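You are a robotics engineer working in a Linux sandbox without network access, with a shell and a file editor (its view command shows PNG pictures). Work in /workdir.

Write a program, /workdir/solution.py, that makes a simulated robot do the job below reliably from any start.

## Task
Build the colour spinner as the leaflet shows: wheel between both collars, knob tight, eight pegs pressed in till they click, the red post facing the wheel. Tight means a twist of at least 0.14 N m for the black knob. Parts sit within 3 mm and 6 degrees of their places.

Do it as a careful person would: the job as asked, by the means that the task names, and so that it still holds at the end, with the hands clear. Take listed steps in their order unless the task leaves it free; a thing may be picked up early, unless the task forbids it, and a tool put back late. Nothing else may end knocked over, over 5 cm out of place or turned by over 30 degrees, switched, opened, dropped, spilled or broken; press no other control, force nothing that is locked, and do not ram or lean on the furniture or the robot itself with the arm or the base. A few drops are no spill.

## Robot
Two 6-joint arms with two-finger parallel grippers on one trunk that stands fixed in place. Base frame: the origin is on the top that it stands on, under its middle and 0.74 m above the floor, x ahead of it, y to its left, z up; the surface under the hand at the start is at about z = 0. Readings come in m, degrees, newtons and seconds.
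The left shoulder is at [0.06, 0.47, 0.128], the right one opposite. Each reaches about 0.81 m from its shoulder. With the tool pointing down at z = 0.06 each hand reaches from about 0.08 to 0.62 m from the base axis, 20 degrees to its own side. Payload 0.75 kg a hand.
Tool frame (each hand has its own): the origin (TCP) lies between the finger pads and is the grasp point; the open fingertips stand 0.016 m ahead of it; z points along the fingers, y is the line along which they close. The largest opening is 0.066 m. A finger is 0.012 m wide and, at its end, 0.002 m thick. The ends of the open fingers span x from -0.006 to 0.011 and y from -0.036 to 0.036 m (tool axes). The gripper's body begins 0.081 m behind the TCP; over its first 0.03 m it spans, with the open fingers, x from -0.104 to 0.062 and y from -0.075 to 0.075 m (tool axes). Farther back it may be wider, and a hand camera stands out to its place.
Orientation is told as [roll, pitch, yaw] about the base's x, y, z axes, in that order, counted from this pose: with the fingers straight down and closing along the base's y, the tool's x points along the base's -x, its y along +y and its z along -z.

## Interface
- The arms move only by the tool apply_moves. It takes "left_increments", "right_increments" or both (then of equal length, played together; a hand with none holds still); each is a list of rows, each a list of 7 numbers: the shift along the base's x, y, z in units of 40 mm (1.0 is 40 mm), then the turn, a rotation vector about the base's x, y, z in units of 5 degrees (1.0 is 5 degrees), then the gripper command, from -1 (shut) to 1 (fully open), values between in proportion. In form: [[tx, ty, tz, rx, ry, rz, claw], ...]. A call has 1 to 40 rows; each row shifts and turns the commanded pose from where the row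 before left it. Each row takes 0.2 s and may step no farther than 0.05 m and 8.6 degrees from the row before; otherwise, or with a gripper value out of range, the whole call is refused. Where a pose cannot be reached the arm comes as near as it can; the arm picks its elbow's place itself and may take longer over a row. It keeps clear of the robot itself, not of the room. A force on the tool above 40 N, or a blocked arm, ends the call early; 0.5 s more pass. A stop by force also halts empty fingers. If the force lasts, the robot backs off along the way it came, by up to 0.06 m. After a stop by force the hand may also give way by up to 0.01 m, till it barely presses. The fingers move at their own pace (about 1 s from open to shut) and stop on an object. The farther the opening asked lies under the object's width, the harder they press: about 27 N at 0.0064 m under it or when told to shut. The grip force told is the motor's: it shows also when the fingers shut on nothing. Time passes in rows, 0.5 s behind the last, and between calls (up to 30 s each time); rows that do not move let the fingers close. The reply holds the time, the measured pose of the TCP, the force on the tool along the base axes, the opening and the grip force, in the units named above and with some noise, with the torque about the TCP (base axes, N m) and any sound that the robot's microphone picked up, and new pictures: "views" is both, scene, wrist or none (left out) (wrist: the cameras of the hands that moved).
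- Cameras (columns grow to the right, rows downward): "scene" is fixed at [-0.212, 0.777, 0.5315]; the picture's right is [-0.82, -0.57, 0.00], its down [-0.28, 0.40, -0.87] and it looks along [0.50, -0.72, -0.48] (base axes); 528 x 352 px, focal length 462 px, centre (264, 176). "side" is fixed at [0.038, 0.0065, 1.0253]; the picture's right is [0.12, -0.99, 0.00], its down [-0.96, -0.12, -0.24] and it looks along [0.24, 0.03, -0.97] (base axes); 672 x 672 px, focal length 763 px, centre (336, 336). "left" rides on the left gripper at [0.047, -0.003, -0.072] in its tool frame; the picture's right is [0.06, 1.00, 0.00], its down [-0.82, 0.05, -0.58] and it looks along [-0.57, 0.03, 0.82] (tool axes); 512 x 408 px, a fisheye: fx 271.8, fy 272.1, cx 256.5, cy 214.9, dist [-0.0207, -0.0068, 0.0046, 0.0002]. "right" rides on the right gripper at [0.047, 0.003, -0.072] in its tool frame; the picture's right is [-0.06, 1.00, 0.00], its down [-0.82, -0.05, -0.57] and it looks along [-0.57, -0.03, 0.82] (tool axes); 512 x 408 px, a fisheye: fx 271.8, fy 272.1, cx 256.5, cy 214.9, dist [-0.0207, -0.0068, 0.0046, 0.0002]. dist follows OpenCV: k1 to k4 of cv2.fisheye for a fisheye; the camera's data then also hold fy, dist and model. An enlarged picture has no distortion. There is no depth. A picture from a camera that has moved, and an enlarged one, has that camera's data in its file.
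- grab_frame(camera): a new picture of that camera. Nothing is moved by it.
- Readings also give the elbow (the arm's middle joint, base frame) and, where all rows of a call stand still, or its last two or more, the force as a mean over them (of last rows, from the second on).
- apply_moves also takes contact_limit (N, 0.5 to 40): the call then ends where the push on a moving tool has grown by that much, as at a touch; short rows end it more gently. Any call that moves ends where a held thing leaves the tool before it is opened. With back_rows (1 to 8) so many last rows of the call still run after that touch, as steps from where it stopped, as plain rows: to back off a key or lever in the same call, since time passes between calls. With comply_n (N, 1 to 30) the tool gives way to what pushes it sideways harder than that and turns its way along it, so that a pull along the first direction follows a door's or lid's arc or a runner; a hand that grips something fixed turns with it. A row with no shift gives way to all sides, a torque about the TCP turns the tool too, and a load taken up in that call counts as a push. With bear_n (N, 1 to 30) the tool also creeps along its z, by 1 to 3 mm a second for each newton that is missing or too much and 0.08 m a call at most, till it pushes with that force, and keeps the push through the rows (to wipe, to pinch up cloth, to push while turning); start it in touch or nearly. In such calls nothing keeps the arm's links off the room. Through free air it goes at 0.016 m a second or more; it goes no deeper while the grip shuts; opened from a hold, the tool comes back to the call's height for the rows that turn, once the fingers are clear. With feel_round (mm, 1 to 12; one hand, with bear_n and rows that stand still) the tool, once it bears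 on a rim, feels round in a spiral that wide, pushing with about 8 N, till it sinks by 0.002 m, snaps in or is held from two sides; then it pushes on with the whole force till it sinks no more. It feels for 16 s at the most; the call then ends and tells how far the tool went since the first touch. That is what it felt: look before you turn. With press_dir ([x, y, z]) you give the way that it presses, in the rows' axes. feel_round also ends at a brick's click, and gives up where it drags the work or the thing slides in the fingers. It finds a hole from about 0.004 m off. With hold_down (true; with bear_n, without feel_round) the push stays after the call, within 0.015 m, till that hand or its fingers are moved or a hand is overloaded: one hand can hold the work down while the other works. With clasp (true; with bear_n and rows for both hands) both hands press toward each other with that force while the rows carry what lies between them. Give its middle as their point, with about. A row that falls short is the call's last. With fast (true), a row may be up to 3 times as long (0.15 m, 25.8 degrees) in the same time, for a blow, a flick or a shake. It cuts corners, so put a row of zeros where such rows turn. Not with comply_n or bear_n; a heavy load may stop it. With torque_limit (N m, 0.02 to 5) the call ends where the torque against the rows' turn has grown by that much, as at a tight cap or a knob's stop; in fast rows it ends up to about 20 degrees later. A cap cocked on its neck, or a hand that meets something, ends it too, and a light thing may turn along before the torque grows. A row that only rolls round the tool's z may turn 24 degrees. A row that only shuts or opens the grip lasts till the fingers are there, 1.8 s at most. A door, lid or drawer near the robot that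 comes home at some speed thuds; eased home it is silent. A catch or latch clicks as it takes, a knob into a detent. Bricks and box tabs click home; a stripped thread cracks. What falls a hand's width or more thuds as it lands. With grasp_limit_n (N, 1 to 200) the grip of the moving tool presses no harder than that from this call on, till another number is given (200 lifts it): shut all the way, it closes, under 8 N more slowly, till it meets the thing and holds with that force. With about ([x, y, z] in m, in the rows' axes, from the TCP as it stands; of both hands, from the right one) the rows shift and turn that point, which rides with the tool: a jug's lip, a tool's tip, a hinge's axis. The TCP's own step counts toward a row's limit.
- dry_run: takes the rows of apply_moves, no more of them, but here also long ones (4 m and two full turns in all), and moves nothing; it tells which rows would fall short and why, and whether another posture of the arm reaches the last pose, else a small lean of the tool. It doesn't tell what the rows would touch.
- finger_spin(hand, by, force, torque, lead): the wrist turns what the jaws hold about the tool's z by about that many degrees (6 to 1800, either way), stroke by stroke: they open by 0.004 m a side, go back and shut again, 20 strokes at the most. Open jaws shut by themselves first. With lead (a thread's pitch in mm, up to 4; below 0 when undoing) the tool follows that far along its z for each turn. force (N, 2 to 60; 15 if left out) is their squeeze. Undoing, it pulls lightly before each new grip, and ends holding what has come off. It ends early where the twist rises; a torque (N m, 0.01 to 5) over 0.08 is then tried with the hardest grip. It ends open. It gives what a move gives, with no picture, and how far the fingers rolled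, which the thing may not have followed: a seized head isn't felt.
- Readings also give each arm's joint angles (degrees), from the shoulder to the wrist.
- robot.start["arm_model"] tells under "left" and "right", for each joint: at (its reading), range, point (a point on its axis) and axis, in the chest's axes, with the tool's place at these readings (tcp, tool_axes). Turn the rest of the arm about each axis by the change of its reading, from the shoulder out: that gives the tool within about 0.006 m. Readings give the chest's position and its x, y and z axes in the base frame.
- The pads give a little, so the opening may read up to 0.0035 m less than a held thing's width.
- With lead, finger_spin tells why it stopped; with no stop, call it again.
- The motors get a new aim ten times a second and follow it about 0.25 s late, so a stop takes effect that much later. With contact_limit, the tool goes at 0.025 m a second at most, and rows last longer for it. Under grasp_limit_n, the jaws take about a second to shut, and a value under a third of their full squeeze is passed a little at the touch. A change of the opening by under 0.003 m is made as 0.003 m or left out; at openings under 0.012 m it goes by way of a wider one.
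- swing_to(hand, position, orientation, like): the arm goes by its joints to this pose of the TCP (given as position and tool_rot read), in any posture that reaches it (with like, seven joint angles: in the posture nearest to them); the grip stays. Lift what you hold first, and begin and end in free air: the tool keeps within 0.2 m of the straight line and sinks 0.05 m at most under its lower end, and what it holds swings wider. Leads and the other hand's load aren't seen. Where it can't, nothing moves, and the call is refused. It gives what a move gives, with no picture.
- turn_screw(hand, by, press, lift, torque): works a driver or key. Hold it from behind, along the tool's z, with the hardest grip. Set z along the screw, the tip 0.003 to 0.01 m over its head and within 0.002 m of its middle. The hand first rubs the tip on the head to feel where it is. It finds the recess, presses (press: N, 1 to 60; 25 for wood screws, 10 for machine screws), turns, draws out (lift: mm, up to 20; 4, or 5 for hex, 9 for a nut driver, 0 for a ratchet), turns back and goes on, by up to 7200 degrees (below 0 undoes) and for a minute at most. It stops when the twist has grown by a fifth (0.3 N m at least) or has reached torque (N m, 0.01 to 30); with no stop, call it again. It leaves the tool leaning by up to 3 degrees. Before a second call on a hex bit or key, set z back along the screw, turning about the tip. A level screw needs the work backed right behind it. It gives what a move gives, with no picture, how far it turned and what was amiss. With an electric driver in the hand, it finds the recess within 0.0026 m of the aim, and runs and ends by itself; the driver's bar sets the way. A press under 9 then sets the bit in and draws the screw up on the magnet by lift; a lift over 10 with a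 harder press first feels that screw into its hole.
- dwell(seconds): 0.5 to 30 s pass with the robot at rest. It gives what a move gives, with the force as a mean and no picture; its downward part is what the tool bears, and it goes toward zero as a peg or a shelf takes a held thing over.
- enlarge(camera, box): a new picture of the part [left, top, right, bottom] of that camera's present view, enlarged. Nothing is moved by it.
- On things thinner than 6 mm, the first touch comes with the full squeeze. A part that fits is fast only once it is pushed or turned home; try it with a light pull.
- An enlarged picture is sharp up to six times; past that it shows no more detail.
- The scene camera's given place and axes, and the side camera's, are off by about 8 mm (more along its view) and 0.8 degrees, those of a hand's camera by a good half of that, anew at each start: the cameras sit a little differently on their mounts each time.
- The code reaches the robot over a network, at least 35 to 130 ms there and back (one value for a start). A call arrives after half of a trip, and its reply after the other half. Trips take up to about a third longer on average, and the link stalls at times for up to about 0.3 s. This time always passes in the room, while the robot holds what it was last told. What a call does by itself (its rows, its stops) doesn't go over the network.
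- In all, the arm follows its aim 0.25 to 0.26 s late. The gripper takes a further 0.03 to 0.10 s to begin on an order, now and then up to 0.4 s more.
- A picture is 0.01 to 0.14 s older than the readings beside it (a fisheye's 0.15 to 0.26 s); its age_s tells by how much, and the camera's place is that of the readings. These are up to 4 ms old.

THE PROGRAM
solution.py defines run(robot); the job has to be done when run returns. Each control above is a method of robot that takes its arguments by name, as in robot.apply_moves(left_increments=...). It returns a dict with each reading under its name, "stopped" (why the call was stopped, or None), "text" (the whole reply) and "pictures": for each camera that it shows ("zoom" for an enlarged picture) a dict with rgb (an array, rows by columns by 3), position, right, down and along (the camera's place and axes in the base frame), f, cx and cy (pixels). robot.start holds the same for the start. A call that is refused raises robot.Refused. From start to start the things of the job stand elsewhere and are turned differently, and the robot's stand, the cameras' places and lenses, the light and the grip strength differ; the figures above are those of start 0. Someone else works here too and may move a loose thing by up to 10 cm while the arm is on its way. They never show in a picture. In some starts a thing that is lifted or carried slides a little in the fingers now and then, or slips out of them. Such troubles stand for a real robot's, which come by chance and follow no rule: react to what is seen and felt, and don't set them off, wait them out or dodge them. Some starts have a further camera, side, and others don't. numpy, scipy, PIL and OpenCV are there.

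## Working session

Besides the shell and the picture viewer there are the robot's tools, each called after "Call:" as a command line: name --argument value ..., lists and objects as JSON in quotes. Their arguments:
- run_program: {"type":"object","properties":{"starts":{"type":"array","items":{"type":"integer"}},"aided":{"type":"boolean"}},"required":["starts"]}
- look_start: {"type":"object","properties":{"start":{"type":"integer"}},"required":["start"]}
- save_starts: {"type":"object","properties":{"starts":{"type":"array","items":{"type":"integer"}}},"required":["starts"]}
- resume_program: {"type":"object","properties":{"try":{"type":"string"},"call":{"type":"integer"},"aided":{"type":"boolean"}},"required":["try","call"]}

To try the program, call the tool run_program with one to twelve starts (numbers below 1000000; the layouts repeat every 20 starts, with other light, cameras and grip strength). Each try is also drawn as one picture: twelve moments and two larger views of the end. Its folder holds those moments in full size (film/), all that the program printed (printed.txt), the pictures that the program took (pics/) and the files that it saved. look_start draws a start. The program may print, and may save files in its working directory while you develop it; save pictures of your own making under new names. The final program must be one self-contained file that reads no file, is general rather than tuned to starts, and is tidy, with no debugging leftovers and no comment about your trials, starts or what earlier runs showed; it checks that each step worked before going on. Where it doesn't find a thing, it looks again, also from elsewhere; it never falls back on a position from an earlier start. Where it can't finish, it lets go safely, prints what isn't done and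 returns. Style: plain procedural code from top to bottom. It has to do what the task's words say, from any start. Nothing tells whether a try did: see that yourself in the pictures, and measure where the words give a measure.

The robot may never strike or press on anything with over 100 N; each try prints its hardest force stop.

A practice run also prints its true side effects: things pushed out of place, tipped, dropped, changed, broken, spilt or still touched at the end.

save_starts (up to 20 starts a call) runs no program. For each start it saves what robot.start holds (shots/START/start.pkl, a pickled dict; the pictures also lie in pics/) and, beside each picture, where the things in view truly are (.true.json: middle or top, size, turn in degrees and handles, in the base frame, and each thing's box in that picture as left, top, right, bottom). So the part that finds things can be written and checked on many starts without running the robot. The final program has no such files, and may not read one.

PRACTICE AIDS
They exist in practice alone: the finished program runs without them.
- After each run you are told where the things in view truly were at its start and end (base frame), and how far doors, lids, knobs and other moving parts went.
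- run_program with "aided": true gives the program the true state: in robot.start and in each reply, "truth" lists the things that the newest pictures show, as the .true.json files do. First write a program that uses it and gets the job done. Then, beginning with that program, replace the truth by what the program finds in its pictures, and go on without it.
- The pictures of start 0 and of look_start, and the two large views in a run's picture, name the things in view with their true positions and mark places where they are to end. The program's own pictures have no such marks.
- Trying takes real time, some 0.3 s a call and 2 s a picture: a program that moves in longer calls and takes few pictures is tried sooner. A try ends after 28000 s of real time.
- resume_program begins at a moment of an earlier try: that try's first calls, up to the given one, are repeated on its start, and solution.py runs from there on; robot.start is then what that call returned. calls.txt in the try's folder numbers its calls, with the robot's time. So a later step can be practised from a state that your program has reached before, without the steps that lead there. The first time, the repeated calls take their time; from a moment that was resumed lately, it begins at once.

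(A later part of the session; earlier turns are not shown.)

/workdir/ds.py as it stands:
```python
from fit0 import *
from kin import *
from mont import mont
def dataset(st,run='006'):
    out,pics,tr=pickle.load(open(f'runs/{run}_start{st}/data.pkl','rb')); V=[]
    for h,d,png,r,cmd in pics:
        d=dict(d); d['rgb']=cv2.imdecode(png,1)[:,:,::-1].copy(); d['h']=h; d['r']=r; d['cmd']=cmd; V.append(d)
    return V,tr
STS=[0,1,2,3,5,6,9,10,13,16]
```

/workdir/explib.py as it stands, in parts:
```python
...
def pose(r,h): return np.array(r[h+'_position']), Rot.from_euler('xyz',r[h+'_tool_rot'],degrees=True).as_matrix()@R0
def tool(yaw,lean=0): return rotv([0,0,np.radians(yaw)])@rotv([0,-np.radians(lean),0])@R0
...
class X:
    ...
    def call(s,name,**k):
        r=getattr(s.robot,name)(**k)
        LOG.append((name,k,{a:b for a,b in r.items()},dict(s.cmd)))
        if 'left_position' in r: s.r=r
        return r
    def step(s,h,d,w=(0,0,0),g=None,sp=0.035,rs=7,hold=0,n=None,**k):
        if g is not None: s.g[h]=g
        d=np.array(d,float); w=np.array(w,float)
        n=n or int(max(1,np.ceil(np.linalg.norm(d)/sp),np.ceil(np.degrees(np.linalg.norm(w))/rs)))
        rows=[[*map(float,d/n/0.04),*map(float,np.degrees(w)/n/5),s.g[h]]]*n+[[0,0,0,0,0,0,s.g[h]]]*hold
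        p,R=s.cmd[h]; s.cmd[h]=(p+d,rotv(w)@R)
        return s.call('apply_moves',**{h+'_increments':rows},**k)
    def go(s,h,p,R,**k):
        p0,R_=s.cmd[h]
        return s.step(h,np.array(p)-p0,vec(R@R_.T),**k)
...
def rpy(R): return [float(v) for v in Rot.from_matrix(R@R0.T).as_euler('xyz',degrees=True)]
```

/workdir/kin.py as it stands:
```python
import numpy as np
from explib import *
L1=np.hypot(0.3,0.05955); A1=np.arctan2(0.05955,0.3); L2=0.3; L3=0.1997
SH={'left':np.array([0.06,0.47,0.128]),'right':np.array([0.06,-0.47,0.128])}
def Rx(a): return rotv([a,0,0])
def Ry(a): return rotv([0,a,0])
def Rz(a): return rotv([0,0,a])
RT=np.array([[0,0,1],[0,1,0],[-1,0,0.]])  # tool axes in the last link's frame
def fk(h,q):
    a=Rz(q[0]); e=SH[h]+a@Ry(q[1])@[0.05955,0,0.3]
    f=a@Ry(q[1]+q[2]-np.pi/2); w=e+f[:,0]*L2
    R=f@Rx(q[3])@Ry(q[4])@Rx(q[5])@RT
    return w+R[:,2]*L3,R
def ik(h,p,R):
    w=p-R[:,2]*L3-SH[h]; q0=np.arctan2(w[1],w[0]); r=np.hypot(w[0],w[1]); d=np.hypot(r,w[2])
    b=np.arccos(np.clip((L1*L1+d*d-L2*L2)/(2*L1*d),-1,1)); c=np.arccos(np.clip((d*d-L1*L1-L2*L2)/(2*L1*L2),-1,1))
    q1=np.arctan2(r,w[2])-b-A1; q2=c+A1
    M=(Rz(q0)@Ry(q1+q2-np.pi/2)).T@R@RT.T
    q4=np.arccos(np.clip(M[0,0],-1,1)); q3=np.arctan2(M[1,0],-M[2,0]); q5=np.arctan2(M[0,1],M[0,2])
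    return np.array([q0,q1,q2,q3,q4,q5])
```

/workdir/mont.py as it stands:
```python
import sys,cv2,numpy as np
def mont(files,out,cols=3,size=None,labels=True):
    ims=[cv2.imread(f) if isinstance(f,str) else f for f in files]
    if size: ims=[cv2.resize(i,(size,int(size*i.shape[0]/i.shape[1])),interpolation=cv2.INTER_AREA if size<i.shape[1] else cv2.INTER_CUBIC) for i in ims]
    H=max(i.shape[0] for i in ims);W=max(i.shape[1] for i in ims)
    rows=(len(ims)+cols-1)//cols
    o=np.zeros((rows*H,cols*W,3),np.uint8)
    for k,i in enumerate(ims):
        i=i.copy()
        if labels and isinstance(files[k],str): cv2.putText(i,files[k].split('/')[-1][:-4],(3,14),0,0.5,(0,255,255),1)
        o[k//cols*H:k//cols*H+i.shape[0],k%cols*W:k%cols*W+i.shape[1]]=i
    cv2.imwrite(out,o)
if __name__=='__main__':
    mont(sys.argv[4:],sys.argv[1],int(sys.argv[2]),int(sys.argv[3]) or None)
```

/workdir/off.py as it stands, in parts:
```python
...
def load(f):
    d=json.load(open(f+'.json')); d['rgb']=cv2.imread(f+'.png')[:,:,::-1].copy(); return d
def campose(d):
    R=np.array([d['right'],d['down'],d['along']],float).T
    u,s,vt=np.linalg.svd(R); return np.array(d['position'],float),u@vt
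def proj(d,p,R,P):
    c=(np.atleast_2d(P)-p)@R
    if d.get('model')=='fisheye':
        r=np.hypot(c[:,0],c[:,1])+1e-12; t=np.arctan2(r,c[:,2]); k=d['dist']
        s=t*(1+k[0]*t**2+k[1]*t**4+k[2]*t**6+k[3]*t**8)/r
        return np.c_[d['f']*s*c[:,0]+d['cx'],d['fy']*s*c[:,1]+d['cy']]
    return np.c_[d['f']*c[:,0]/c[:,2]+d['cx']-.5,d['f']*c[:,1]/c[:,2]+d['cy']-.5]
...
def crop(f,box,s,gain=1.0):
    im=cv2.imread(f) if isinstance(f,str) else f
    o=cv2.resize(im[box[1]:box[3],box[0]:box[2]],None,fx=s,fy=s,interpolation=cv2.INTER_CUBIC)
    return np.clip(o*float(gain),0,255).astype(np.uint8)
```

View /workdir/v/a.png

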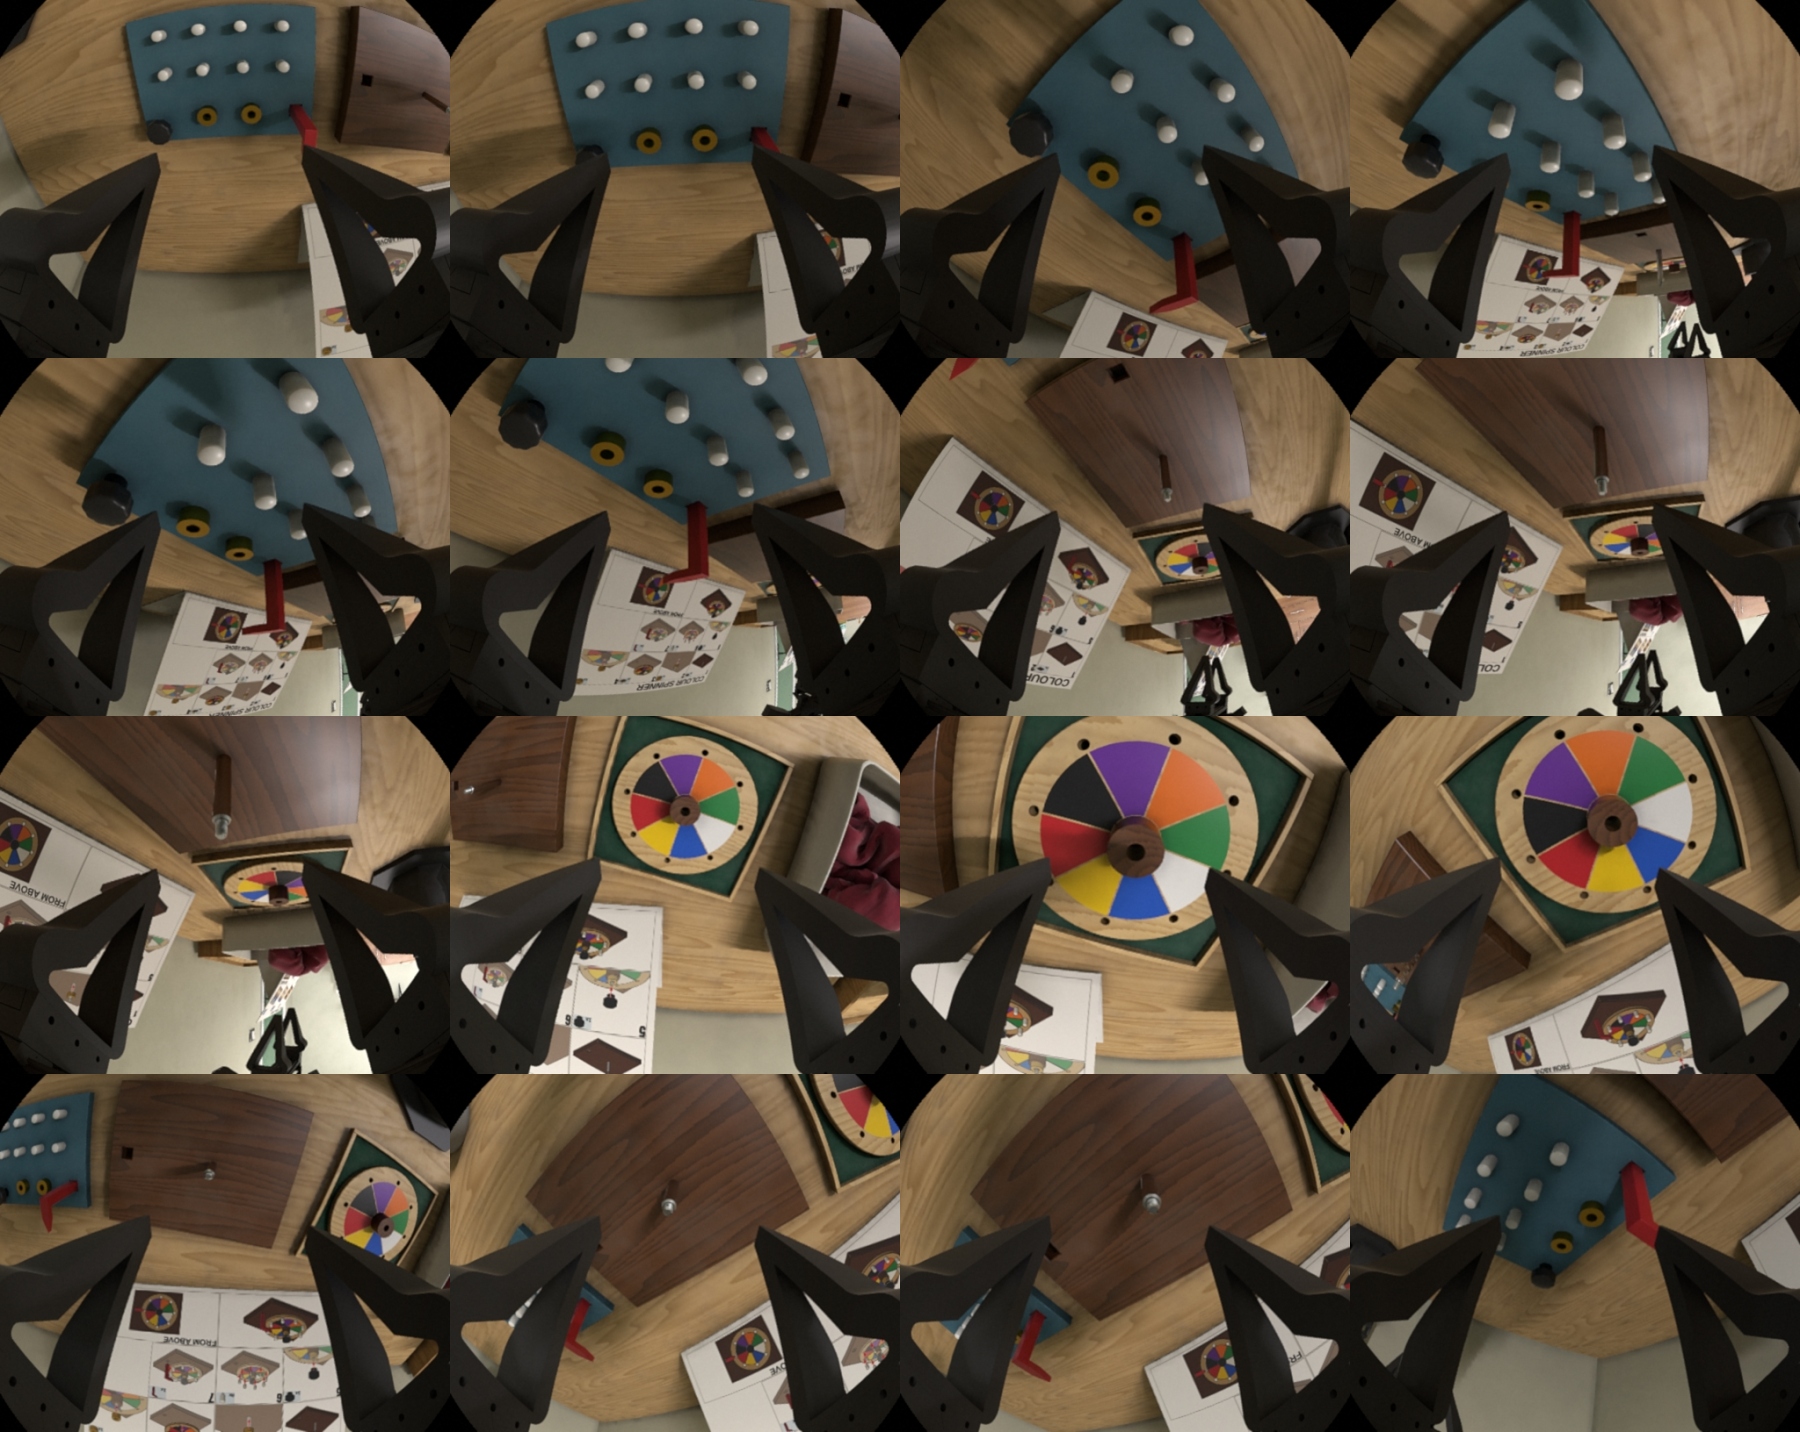

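```bash
cd /workdir && cat > t3.py <<'E'
from ds import *
I=[]
for st in [1,3,5,9,13,16]:
    V,tr=dataset(st)
    for i in (18,9):
        g=np.log(cv2.GaussianBlur(V[i]['rgb'].astype(np.float32),(0,0),1.5)+6)
        a=g[...,0]+g[...,2]-2*g[...,1]
        I+= [V[i]['rgb'][:,:,::-1], cv2.applyColorMap(np.clip((a+.3)*400,0,255).astype(np.uint8),cv2.COLORMAP_JET)]
mont(I,'v/a.png',4,400)
E
python3 t3.py; python3 -c "
import pickle,numpy as np
s=pickle.load(open('/workdir/shots/0/start.pkl','rb'))
print(s.keys()); print(s['arm_model']['left']); print(s['arm_model']['right'])
"
```

```text
dict_keys(['stopped', 'text', 'clock', 'left_position', 'left_tool_rot', 'left_contact_force', 'left_moment', 'left_grip_width', 'left_grip_force', 'left_joint angles', 'left_elbow', 'right_position', 'right_tool_rot', 'right_contact_force', 'right_moment', 'right_grip_width', 'right_grip_force', 'right_joint angles', 'right_elbow', 'chest position', 'chest axes', 'pictures', 'arm_model'])
{'at': [53.35, 23.85, 0.0, 59.27, 0.01, 98.24, 52.95], 'range': [[-175.0, 175.0], [-104.0, 70.0], [0.0, 0.0], [2.0, 178.0], [-175.0, 175.0], [-105.0, 126.0], [-175.0, 175.0]], 'point': [[0.06, 0.47, -0.048], [0.06, 0.47, 0.0], [0.06, 0.47, 0.0], [0.1649, 0.329, 0.2503], [0.2835, 0.1697, 0.2743], [0.3427, 0.09, 0.2863], [0.3412, 0.092, 0.1816]], 'axis': [[0.0, 0.0, -1.0], [0.8023, 0.5969, 0.0], [0.0, 0.0, 0.0], [0.8023, 0.5969, 0.0], [-0.5926, 0.7965, -0.1198], [0.8023, 0.5969, -0.0001], [0.0143, -0.019, 0.9997]], 'slides': [False, False, False, False, False, False, False], 'tcp': [0.3399, 0.0938, 0.0866], 'tool_axes': [[-0.9999, 0.006, 0.0136], [0.0063, 0.9998, 0.0189], [-0.0135, 0.019, -0.9997]]}
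{'at': [38.65, 0.23, 0.0, 81.01, 0.13, 99.89, 38.43], 'range': [[-175.0, 175.0], [-104.0, 70.0], [0.0, 0.0], [2.0, 178.0], [-175.0, 175.0], [-105.0, 126.0], [-175.0, 175.0]], 'point': [[0.06, -0.47, -0.048], [0.06, -0.47, 0.0], [0.06, -0.47, 0.0], [0.1074, -0.4321, 0.2998], [0.2618, -0.3086, 0.3303], [0.339, -0.2469, 0.3455], [0.3373, -0.248, 0.2408]], 'axis': [[0.0, 0.0, 1.0], [-0.6245, 0.781, 0.0], [0.0, 0.0, 0.0], [-0.6245, 0.781, 0.0], [0.7719, 0.6172, 0.1524], [-0.6248, 0.7808, 0.0023], [-0.0167, -0.0104, -0.9998]], 'slides': [False, False, False, False, False, False, False], 'tcp': [0.3357, -0.249, 0.1458], 'tool_axes': [[-0.9999, -0.0033, 0.016], [-0.0035, 0.9999, -0.0104], [-0.0159, -0.0104, -0.9998]]}
```

View /workdir/v/a.png

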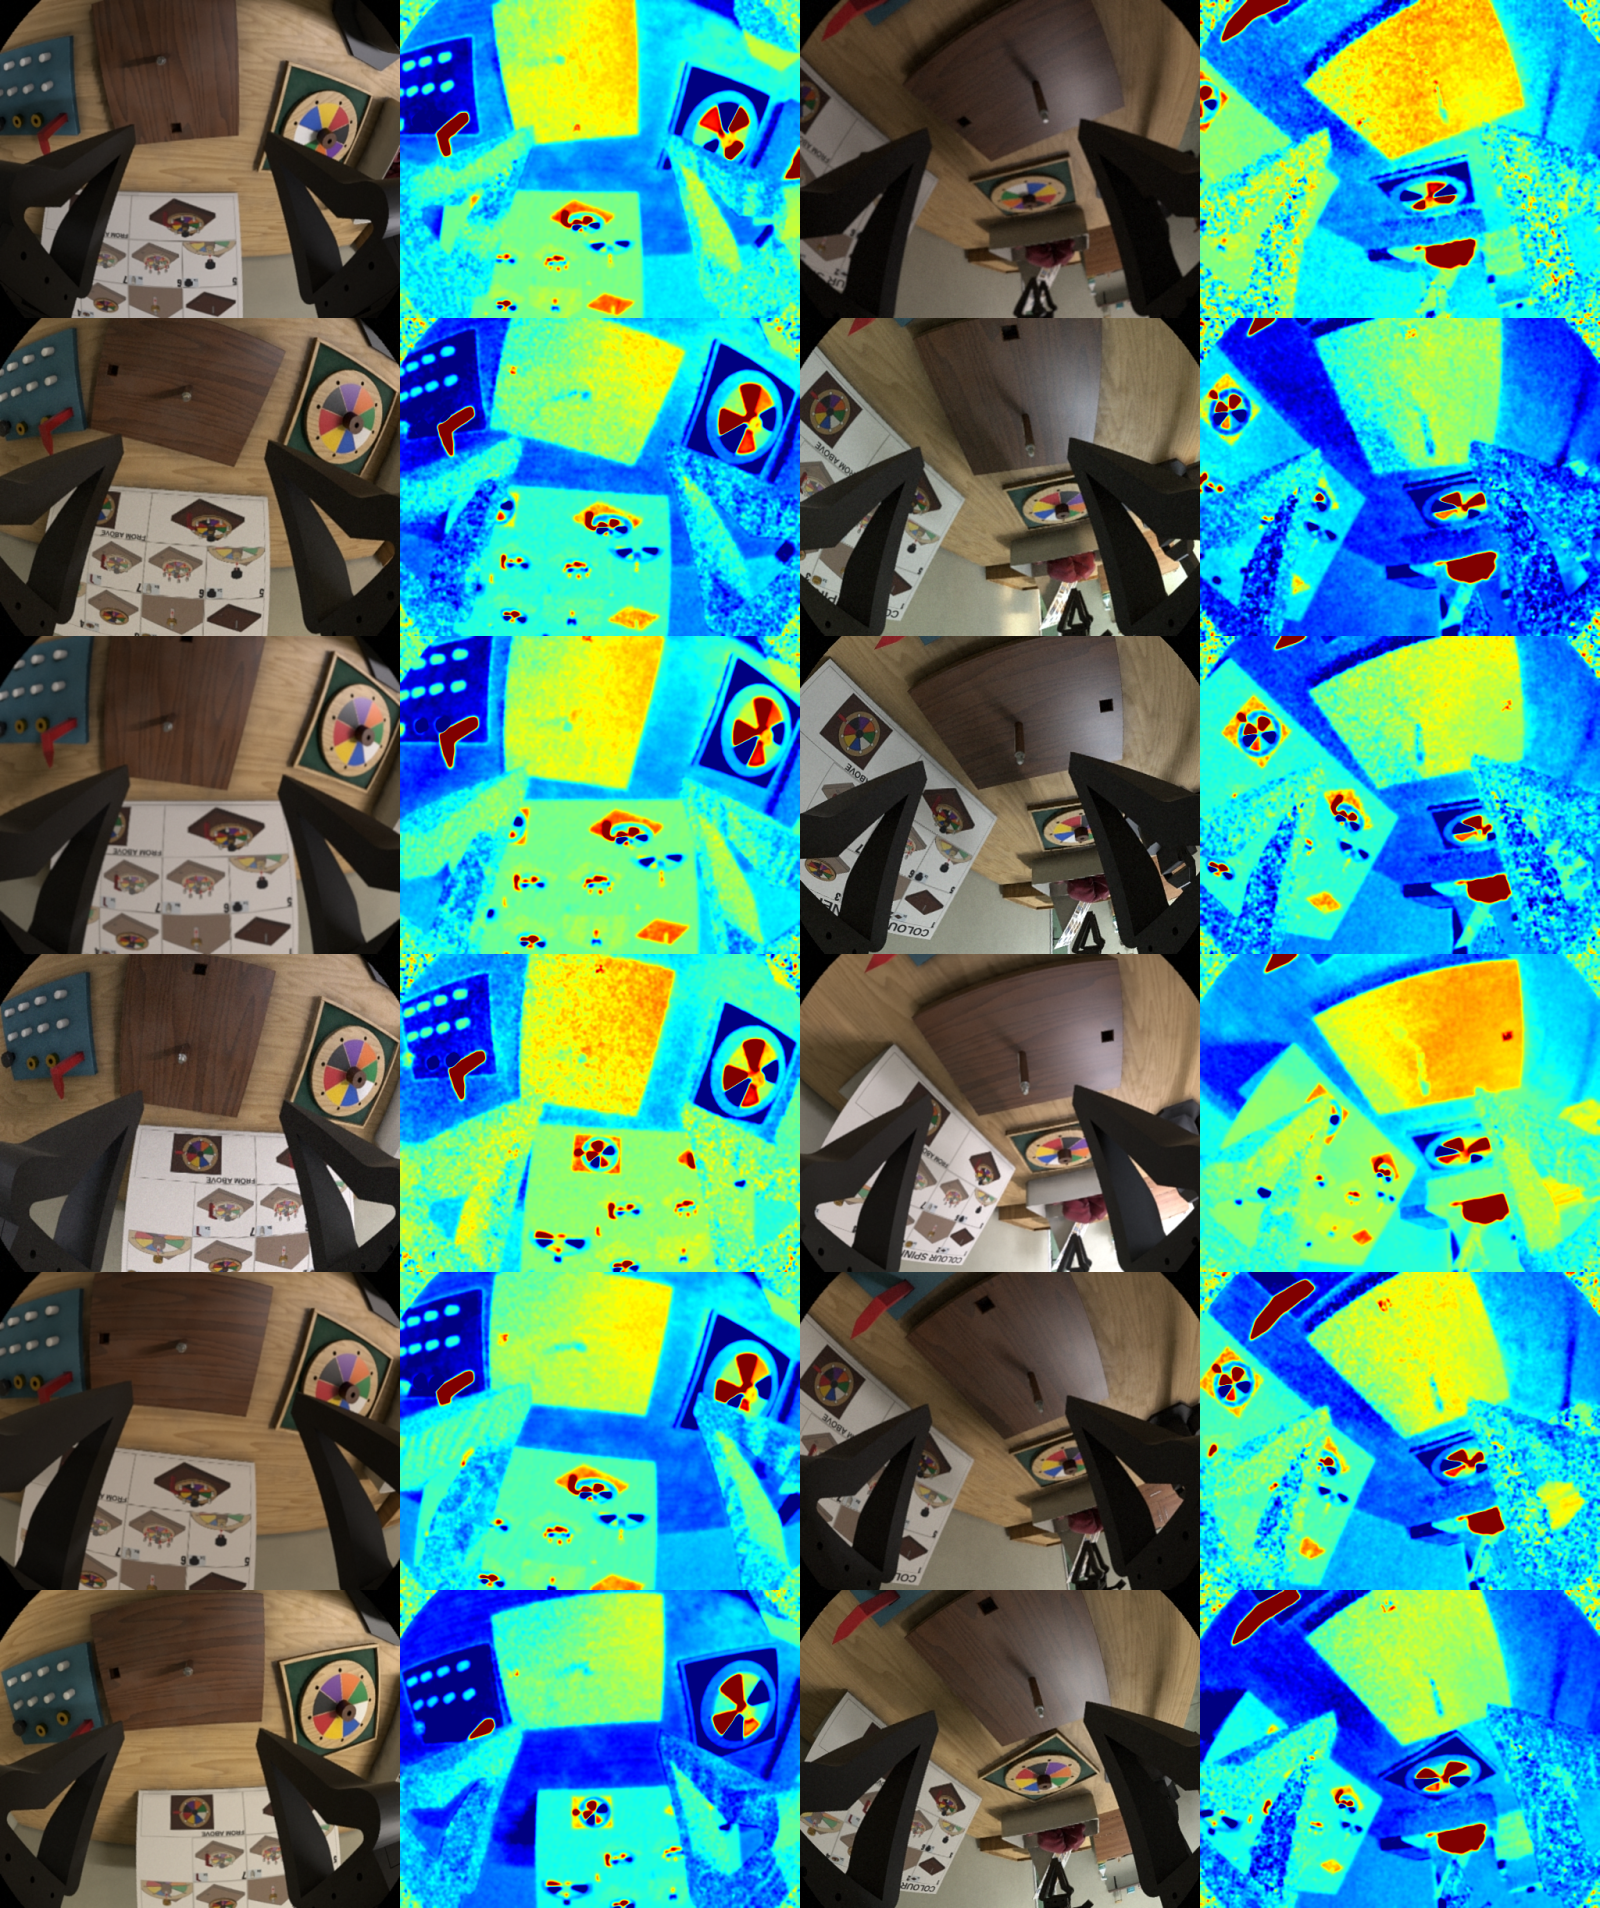

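```bash
cd /workdir && cat > t4.py <<'E'
from ds import *
I=[]
for st in range(20):
    s=pickle.load(open(f'shots/{st}/start.pkl','rb'))
    for h in ('left','right'):
        d=s['pictures'][h]; p,R=campose(d); tp,tR=pose(s,h)
        pc=tR.T@(p-tp); Rc=tR.T@R
        if st<8: print(st,h[0],pc*1000,Rc[:,0],Rc[:,2],d['f'],d['fy'],d['cx'],d['cy'],s[h+'_grip_width'])
        if st in (0,3,7) :
            im=crop(d['rgb'][:,:,::-1],(0,120,512,408),2,1)
            im=np.clip(255*(im/255.)**.55,0,255).astype(np.uint8)
            for y in(-.033,.033):
                for x in (-.006,.006):
                    u=proj(d,pc,Rc,[x,y,.016])[0]; cv2.circle(im,(int(u[0]*2),int((u[1]-120)*2)),3,(0,0,255),-1)
                u=proj(d,pc,Rc,[0,y,0])[0]; cv2.circle(im,(int(u[0]*2),int((u[1]-120)*2)),3,(0,255,0),-1)
            I.append(im)
mont(I,'v/a.png',2,1000)
E
python3 t4.py; ls runs runs/*/pics | head -80
```

```text
0 l [ 46.48  -3.56 -71.84] [0.06 1.   0.  ] [-0.57  0.03  0.82] 271.8 272.1 256.5 214.9 0.0659
0 r [ 46.9    1.92 -70.5 ] [-0.06  1.    0.  ] [-0.57 -0.03  0.82] 271.8 272.1 256.5 214.9 0.0659
1 l [ 48.18  -2.13 -71.59] [0.06 1.   0.  ] [-0.57  0.03  0.82] 271.8 272.1 256.5 214.9 0.066
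1 r [ 47.77   3.75 -70.61] [-0.06  1.   -0.  ] [-0.57 -0.03  0.82] 271.8 272.1 256.5 214.9 0.066
2 l [ 48.47  -3.55 -71.91] [0.06 1.   0.  ] [-0.58  0.03  0.82] 271.8 272.1 256.5 214.9 0.066
2 r [ 48.19   2.96 -70.5 ] [-0.06  1.   -0.  ] [-0.58 -0.03  0.82] 271.8 272.1 256.5 214.9 0.066
3 l [ 48.46  -3.96 -71.42] [ 0.06  1.   -0.  ] [-0.57  0.03  0.82] 271.8 272.1 256.5 214.9 0.066
3 r [ 48.59   2.29 -70.28] [-0.06  1.    0.  ] [-0.57 -0.04  0.82] 271.8 272.1 256.5 214.9 0.066
4 l [ 46.46  -2.19 -71.49] [ 0.06  1.   -0.  ] [-0.57  0.04  0.82] 271.8 272.1 256.5 214.9 0.066
4 r [ 46.93   2.89 -70.61] [-0.06  1.   -0.  ] [-0.57 -0.03  0.82] 271.8 272.1 256.5 214.9 0.066
5 l [ 46.68  -1.92 -71.81] [0.06 1.   0.  ] [-0.57  0.03  0.82] 271.8 272.1 256.5 214.9 0.066
5 r [ 46.46   3.38 -70.6 ] [-0.06  1.    0.  ] [-0.57 -0.03  0.82] 271.8 272.1 256.5 214.9 0.066
6 l [ 46.81  -1.32 -71.62] [0.06 1.   0.  ] [-0.58  0.03  0.82] 271.8 272.1 256.5 214.9 0.0659
6 r [ 46.55   3.28 -70.29] [-0.06  1.    0.  ] [-0.57 -0.04  0.82] 271.8 272.1 256.5 214.9 0.0659
7 l [ 48.38  -2.27 -71.59] [0.06 1.   0.  ] [-0.58  0.03  0.82] 271.8 272.1 256.5 214.9 0.0659
7 r [ 47.76   3.6  -70.58] [-0.06  1.    0.  ] [-0.57 -0.03  0.82] 271.8 272.1 256.5 214.9 0.0659
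runs:
002_start5
003_start5
004_start0
005_start0
005_start3
006_start0
006_start1
006_start10
006_start13
006_start16
006_start2
006_start3
006_start5
006_start6
006_start9

runs/002_start5/pics:
000_left.json
000_left.png
000_right.json
000_right.png
000_scene.json
000_scene.png
000_side.json
000_side.png

runs/003_start5/pics:
000_left.json
000_left.png
000_right.json
000_right.png
000_scene.json
000_scene.png
000_side.json
000_side.png
002_zoom.json
002_zoom.png
003_zoom.json
003_zoom.png
004_zoom.json
004_zoom.png
005_zoom.json
005_zoom.png
006_zoom.json
006_zoom.png
007_zoom.json
007_zoom.png
008_zoom.json
008_zoom.png
009_zoom.json
009_zoom.png
010_zoom.json
010_zoom.png
011_zoom.json
011_zoom.png
012_zoom.json
012_zoom.png
013_zoom.json
013_zoom.png
014_zoom.json
014_zoom.png
015_zoom.json
015_zoom.png
016_left.json
016_left.png

runs/004_start0/pics:
000_left.json
000_left.png
000_right.json
000_right.png
000_scene.json
000_scene.png
000_side.json
000_side.png
002_right.json
002_right.png
003_right.json
003_right.png
```

View /workdir/v/a.png

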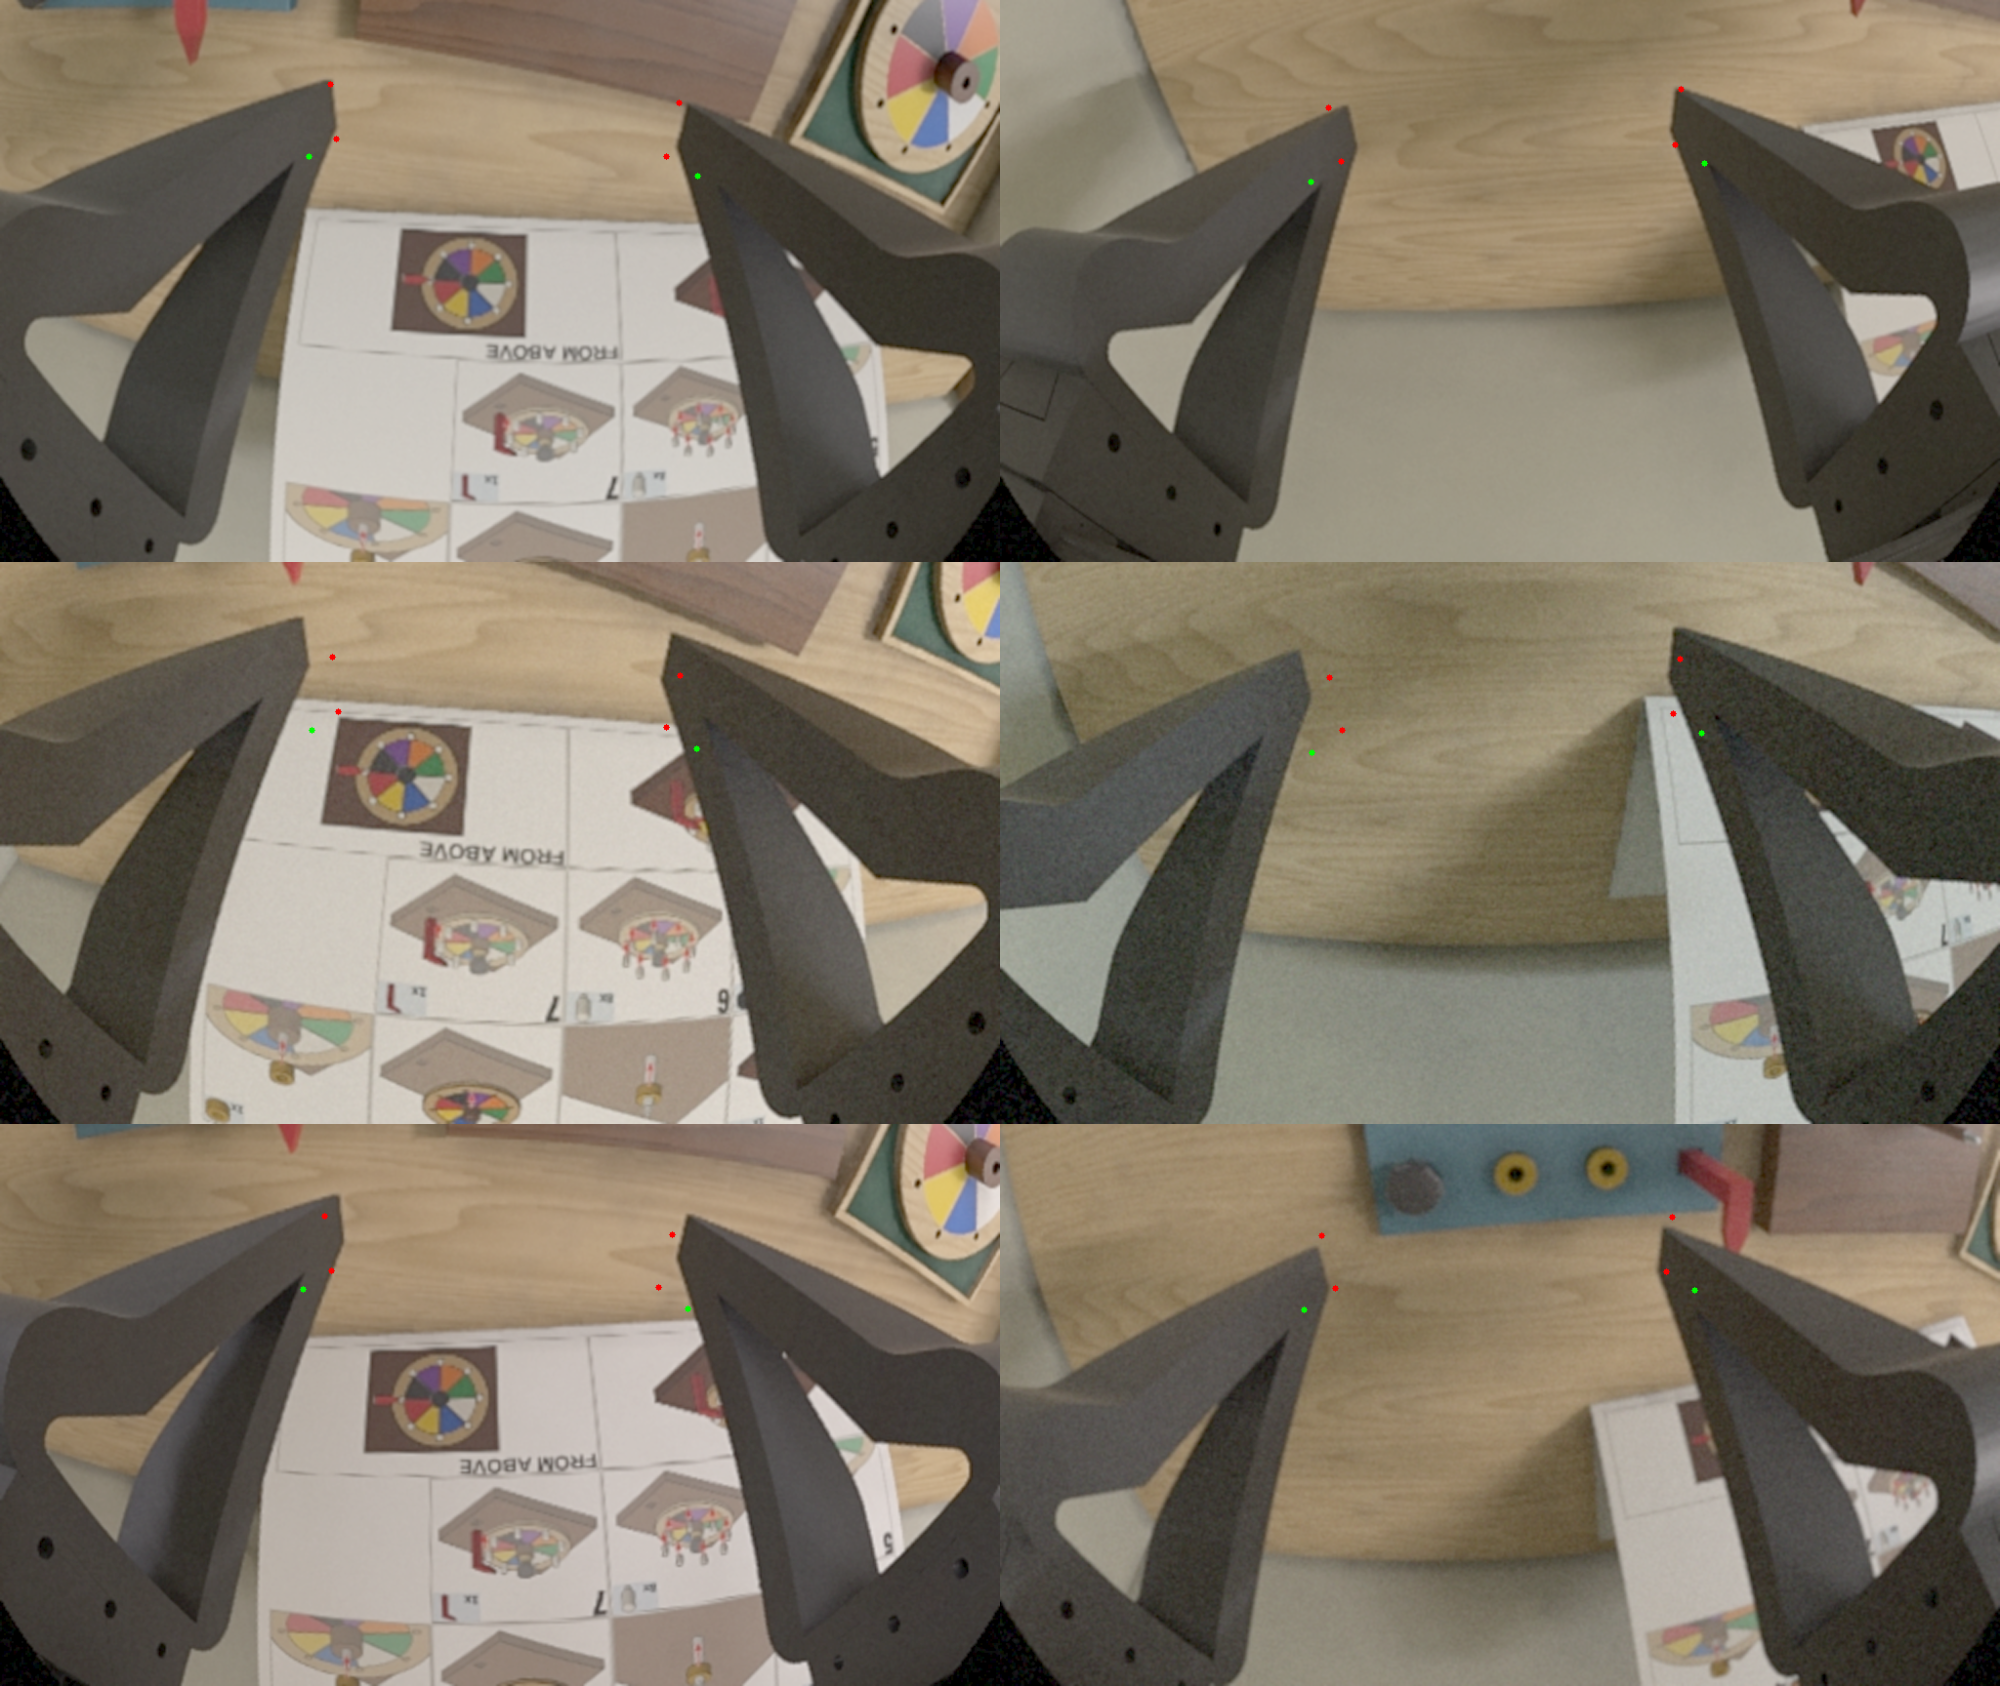

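```bash
cd /workdir && ls runs/004_start0/pics runs/003_start5/pics | grep png | tr '\n' ' '; cat runs/004_start0/calls.txt | cut -c1-200 | head -40; cat runs/003_start5/calls.txt | cut -c1-200 | tail -12
```

```text
000_left.png 000_right.png 000_scene.png 000_side.png 002_zoom.png 003_zoom.png 004_zoom.png 005_zoom.png 006_zoom.png 007_zoom.png 008_zoom.png 009_zoom.png 010_zoom.png 011_zoom.png 012_zoom.png 013_zoom.png 014_zoom.png 015_zoom.png 016_left.png 000_left.png 000_right.png 000_scene.png 000_side.png 002_right.png 003_right.png 004_right.png 006_right.png 007_right.png 008_right.png 009_right.png 011_zoom.png 068_right.png 068_scene.png 111_left.png 113_left.png 114_left.png 115_left.png 117_left.png 118_left.png 120_left.png 121_left.png 123_left.png 124_left.png 1 2.0 s apply_moves
2 3.4 s apply_moves
3 4.5 s apply_moves
4 6.7 s apply_moves
5 8.2 s apply_moves
6 9.2 s apply_moves
7 10.4 s apply_moves
8 11.7 s apply_moves
9 11.8 s enlarge
10 12.5 s apply_moves
11 13.3 s apply_moves
12 14.0 s apply_moves
13 14.8 s apply_moves
14 15.6 s apply_moves
15 16.3 s apply_moves
16 17.1 s apply_moves
17 17.9 s apply_moves
18 18.6 s apply_moves
19 19.4 s apply_moves
20 20.1 s apply_moves
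21 20.9 s apply_moves
22 21.6 s apply_moves
23 22.4 s apply_moves
24 23.2 s apply_moves
25 23.9 s apply_moves
26 24.7 s apply_moves
27 25.4 s apply_moves
28 26.2 s apply_moves
29 27.0 s apply_moves
30 27.7 s apply_moves
31 28.5 s apply_moves
32 29.2 s apply_moves
33 30.0 s apply_moves
34 30.8 s apply_moves
35 31.6 s apply_moves
36 32.3 s apply_moves
37 33.1 s apply_moves
38 33.8 s apply_moves
39 34.6 s apply_moves
40 35.4 s apply_moves
5 2.0 s enlarge
6 2.1 s enlarge
7 2.2 s enlarge
8 2.3 s enlarge
9 2.3 s enlarge
10 2.4 s enlarge
11 2.5 s enlarge
12 2.5 s enlarge
13 2.6 s enlarge
14 2.6 s enlarge
15 2.7 s enlarge
16 2.8 s grab_frame
```

```bash
cd /workdir && (cat explib.py; tail -n +3 kin.py; cat <<'E'
def run(robot):
    x=X(robot); pics=[]
    def keep(r):
        for h in r['pictures']:
            d=r['pictures'][h]
            pics.append((h,{k:v for k,v in d.items() if k!='rgb'},cv2.imencode('.png',d['rgb'][:,:,::-1])[1],{k:v for k,v in x.r.items() if k not in('pictures','text')},None))
    for h,p,R in (('right',[.22,-.40,.17],tool(0,-10)),('left',[.22,.30,.2],tool(0,0))):
        x.call('swing_to',hand=h,position=p,orientation=rpy(R)); x.cmd[h]=(np.array(p),R)
    for g in (1,.6,.3,0,-.3,-.6,-1):
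        rows=[[0,0,0,0,0,0,g]]*6
        keep(x.call('apply_moves',left_increments=rows,right_increments=rows,views='wrist'))
        print(g,x.r['left_grip_width'],x.r['right_grip_width'],x.r['left_grip_force'],x.r['right_grip_force'])
    x.g={'left':-1,'right':-1}
    x.go('right',[.3,-.07,.2],tool(70,50)); x.go('left',[.3,.06,.2],tool(-0,0))
    for y in (0,-90):
      for g in (1,-.6):
        x.go('left',[.3,.06,.2],tool(y,0),g=g,hold=6)
        x.step('right',[0,0,0],g=1,hold=6,views='wrist'); keep(x.r)
        robot.enlarge(camera='right',box=[156,100,356,300])
    pickle.dump((None,pics,robot.start['truth']),open('data.pkl','wb'))
E
) > solution.py
```

```text
(no output)
```

Call:
run_program --starts '[0,3,7]' --aided true

```text
start 0: the program ran to its end; ended at 42 s after 23 calls; force stops 0; side effects: none; picture: runs/007_start0/film.png
truly, at the start (base frame, m): spindle base middle [0.295, 0.139, 0.046], turned -93.0 degrees; brass collar middle [0.34, -0.103, 0.02], turned -90.0 degrees; colour wheel middle [0.321, 0.407, 0.022], turned -99.0 degrees; brass collar middle [0.34, -0.157, 0.02], turned -90.0 degrees; red marker post middle [0.358, -0.046, 0.045], turned -180.0 degrees; black knob middle [0.352, -0.219, 0.028], turned -45.0 degrees; white peg middle [0.28, -0.065, 0.02], turned -90.0 degrees; white peg middle [0.28, -0.11, 0.02], turned -90.0 degrees; white peg middle [0.28, -0.155, 0.02], turned -90.0 degrees; white peg middle [0.28, -0.2, 0.02], turned -90.0 degrees; white peg middle [0.232, -0.065, 0.02], turned -90.0 degrees; white peg middle [0.232, -0.11, 0.02], turned -90.0 degrees; white peg middle [0.232, -0.155, 0.02], turned -90.0 degrees; white peg middle [0.232, -0.2, 0.02], turned -90.0 degrees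; peg board middle [0.29, -0.133, 0.007], turned -90.0 degrees; colour spinner leaflet middle [0.586, 0.203, 0.133], turned -84.0 degrees
truly, at the end (base frame, m): spindle base middle [0.295, 0.139, 0.046], turned -93.0 degrees; brass collar middle [0.34, -0.103, 0.02], turned -90.0 degrees; colour wheel middle [0.321, 0.407, 0.022], turned -99.0 degrees; brass collar middle [0.34, -0.157, 0.02], turned -90.0 degrees; red marker post middle [0.358, -0.046, 0.045], turned -180.0 degrees; black knob middle [0.352, -0.219, 0.028], turned -45.0 degrees; white peg middle [0.28, -0.065, 0.02], turned -90.0 degrees; white peg middle [0.28, -0.11, 0.02], turned -90.0 degrees; white peg middle [0.28, -0.155, 0.02], turned -90.0 degrees; white peg middle [0.28, -0.2, 0.02], turned -90.0 degrees; white peg middle [0.232, -0.065, 0.02], turned -90.0 degrees; white peg middle [0.232, -0.11, 0.02], turned -90.0 degrees; white peg middle [0.232, -0.155, 0.02], turned -90.0 degrees; white peg middle [0.232, -0.2, 0.02], turned -90.0 degrees; peg board middle [0.29, -0.133, 0.007], turned -90.0 degrees; colour spinner leaflet middle [0.586, 0.203, 0.133], turned -84.0 degrees
1 0.0659 0.0659 0.1 0.0
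0.6 0.0529 0.0529 0.0 0.0
0.3 0.0429 0.0429 0.1 0.1
0 0.0329 0.0329 0.2 0.1
-0.3 0.0229 0.0229 0.0 0.1
-0.6 0.0129 0.0129 0.0 0.1
-1 0.0 0.0 21.2 20.8

start 3: the program ran to its end; ended at 43 s after 23 calls; force stops 0; side effects: none; picture: runs/007_start3/film.png
truly, at the start (base frame, m): spindle base middle [0.291, 0.133, 0.046], turned -104.0 degrees; brass collar middle [0.34, -0.091, 0.02], turned -38.0 degrees; colour wheel middle [0.303, 0.407, 0.022], turned -96.0 degrees; brass collar middle [0.344, -0.164, 0.02], turned 118.0 degrees; red marker post middle [0.345, -0.044, 0.045], turned -177.0 degrees; black knob middle [0.336, -0.214, 0.028], turned -87.0 degrees; white peg middle [0.269, -0.067, 0.02], turned -87.0 degrees; white peg middle [0.271, -0.112, 0.02], turned -87.0 degrees; white peg middle [0.273, -0.157, 0.02], turned -87.0 degrees; white peg middle [0.275, -0.202, 0.02], turned -87.0 degrees; white peg middle [0.221, -0.07, 0.02], turned -87.0 degrees; white peg middle [0.223, -0.114, 0.02], turned -87.0 degrees; white peg middle [0.225, -0.159, 0.02], turned -87.0 degrees; white peg middle [0.227, -0.204, 0.02], turned -87.0 degrees; peg board middle [0.282, -0.134, 0.007], turned -87.0 degrees; colour spinner leaflet middle [0.573, 0.088, 0.133], turned -91.0 degrees
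truly, at the end (base frame, m): spindle base middle [0.291, 0.133, 0.046], turned -104.0 degrees; brass collar middle [0.34, -0.091, 0.02], turned -38.0 degrees; colour wheel middle [0.303, 0.407, 0.022], turned -96.0 degrees; brass collar middle [0.344, -0.164, 0.02], turned 118.0 degrees; red marker post middle [0.345, -0.044, 0.045], turned -177.0 degrees; black knob middle [0.336, -0.214, 0.028], turned -87.0 degrees; white peg middle [0.269, -0.067, 0.02], turned -87.0 degrees; white peg middle [0.271, -0.112, 0.02], turned -87.0 degrees; white peg middle [0.273, -0.157, 0.02], turned -87.0 degrees; white peg middle [0.275, -0.202, 0.02], turned -87.0 degrees; white peg middle [0.221, -0.07, 0.02], turned -87.0 degrees; white peg middle [0.223, -0.114, 0.02], turned -87.0 degrees; white peg middle [0.225, -0.159, 0.02], turned -87.0 degrees; white peg middle [0.227, -0.204, 0.02], turned -87.0 degrees; peg board middle [0.282, -0.134, 0.007], turned -87.0 degrees; colour spinner leaflet middle [0.573, 0.088, 0.133], turned -91.0 degrees
1 0.066 0.066 0.1 0.1
0.6 0.0528 0.0528 0.1 0.0
0.3 0.0432 0.0432 0.1 0.1
0 0.0328 0.0328 0.1 0.0
-0.3 0.0232 0.0232 0.0 0.0
-0.6 0.0128 0.0128 0.0 0.1
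-1 0.0 0.0 26.5 25.6

start 7: the program ran to its end; ended at 46 s after 23 calls; force stops 0; side effects: none; picture: runs/007_start7/film.png
truly, at the start (base frame, m): spindle base middle [0.271, 0.132, 0.046], turned -87.0 degrees; brass collar middle [0.33, -0.099, 0.02], turned -86.0 degrees; colour wheel middle [0.311, 0.392, 0.022], turned -104.0 degrees; brass collar middle [0.334, -0.152, 0.02], turned -86.0 degrees; red marker post middle [0.344, -0.04, 0.045], turned -176.0 degrees; black knob middle [0.338, -0.21, 0.028], turned -86.0 degrees; white peg middle [0.268, -0.065, 0.02], turned -86.0 degrees; white peg middle [0.271, -0.11, 0.02], turned -86.0 degrees; white peg middle [0.274, -0.155, 0.02], turned -86.0 degrees; white peg middle [0.277, -0.2, 0.02], turned -86.0 degrees; white peg middle [0.22, -0.068, 0.02], turned -86.0 degrees; white peg middle [0.223, -0.113, 0.02], turned -86.0 degrees; white peg middle [0.226, -0.158, 0.02], turned -86.0 degrees; white peg middle [0.229, -0.203, 0.02], turned -86.0 degrees; peg board middle [0.282, -0.132, 0.007], turned -86.0 degrees; colour spinner leaflet middle [0.586, 0.134, 0.133], turned -81.0 degrees
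truly, at the end (base frame, m): spindle base middle [0.271, 0.132, 0.046], turned -87.0 degrees; brass collar middle [0.33, -0.099, 0.02], turned -86.0 degrees; colour wheel middle [0.311, 0.392, 0.022], turned -104.0 degrees; brass collar middle [0.334, -0.152, 0.02], turned -86.0 degrees; red marker post middle [0.344, -0.04, 0.045], turned -176.0 degrees; black knob middle [0.338, -0.21, 0.028], turned -86.0 degrees; white peg middle [0.268, -0.065, 0.02], turned -86.0 degrees; white peg middle [0.271, -0.11, 0.02], turned -86.0 degrees; white peg middle [0.274, -0.155, 0.02], turned -86.0 degrees; white peg middle [0.277, -0.2, 0.02], turned -86.0 degrees; white peg middle [0.22, -0.068, 0.02], turned -86.0 degrees; white peg middle [0.223, -0.113, 0.02], turned -86.0 degrees; white peg middle [0.226, -0.158, 0.02], turned -86.0 degrees; white peg middle [0.229, -0.203, 0.02], turned -86.0 degrees; peg board middle [0.282, -0.132, 0.007], turned -86.0 degrees; colour spinner leaflet middle [0.586, 0.134, 0.133], turned -81.0 degrees
1 0.0659 0.0659 0.0 0.0
0.6 0.0529 0.0529 0.1 0.0
0.3 0.0429 0.0429 0.1 0.0
0 0.0329 0.0329 0.0 0.0
-0.3 0.0229 0.0229 0.1 0.1
-0.6 0.0129 0.0129 0.1 0.1
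-1 0.0 0.0 17.3 18.4
```

```bash
cd /workdir && python3 -c "
from ds import *
V,tr=dataset(0,'007')
gm=lambda im: np.clip(255*(im/255.)**.55,0,255).astype(np.uint8)
import glob
mont([gm(V[i]['rgb'][:,:,::-1]) for i in (0,4,8,10,12,14,15,17)]+[gm(cv2.imread(f)) for f in sorted(glob.glob('runs/007_start0/pics/*zoom.png'))],'v/a.png',4,500)
"
```

```text
(no output)
```

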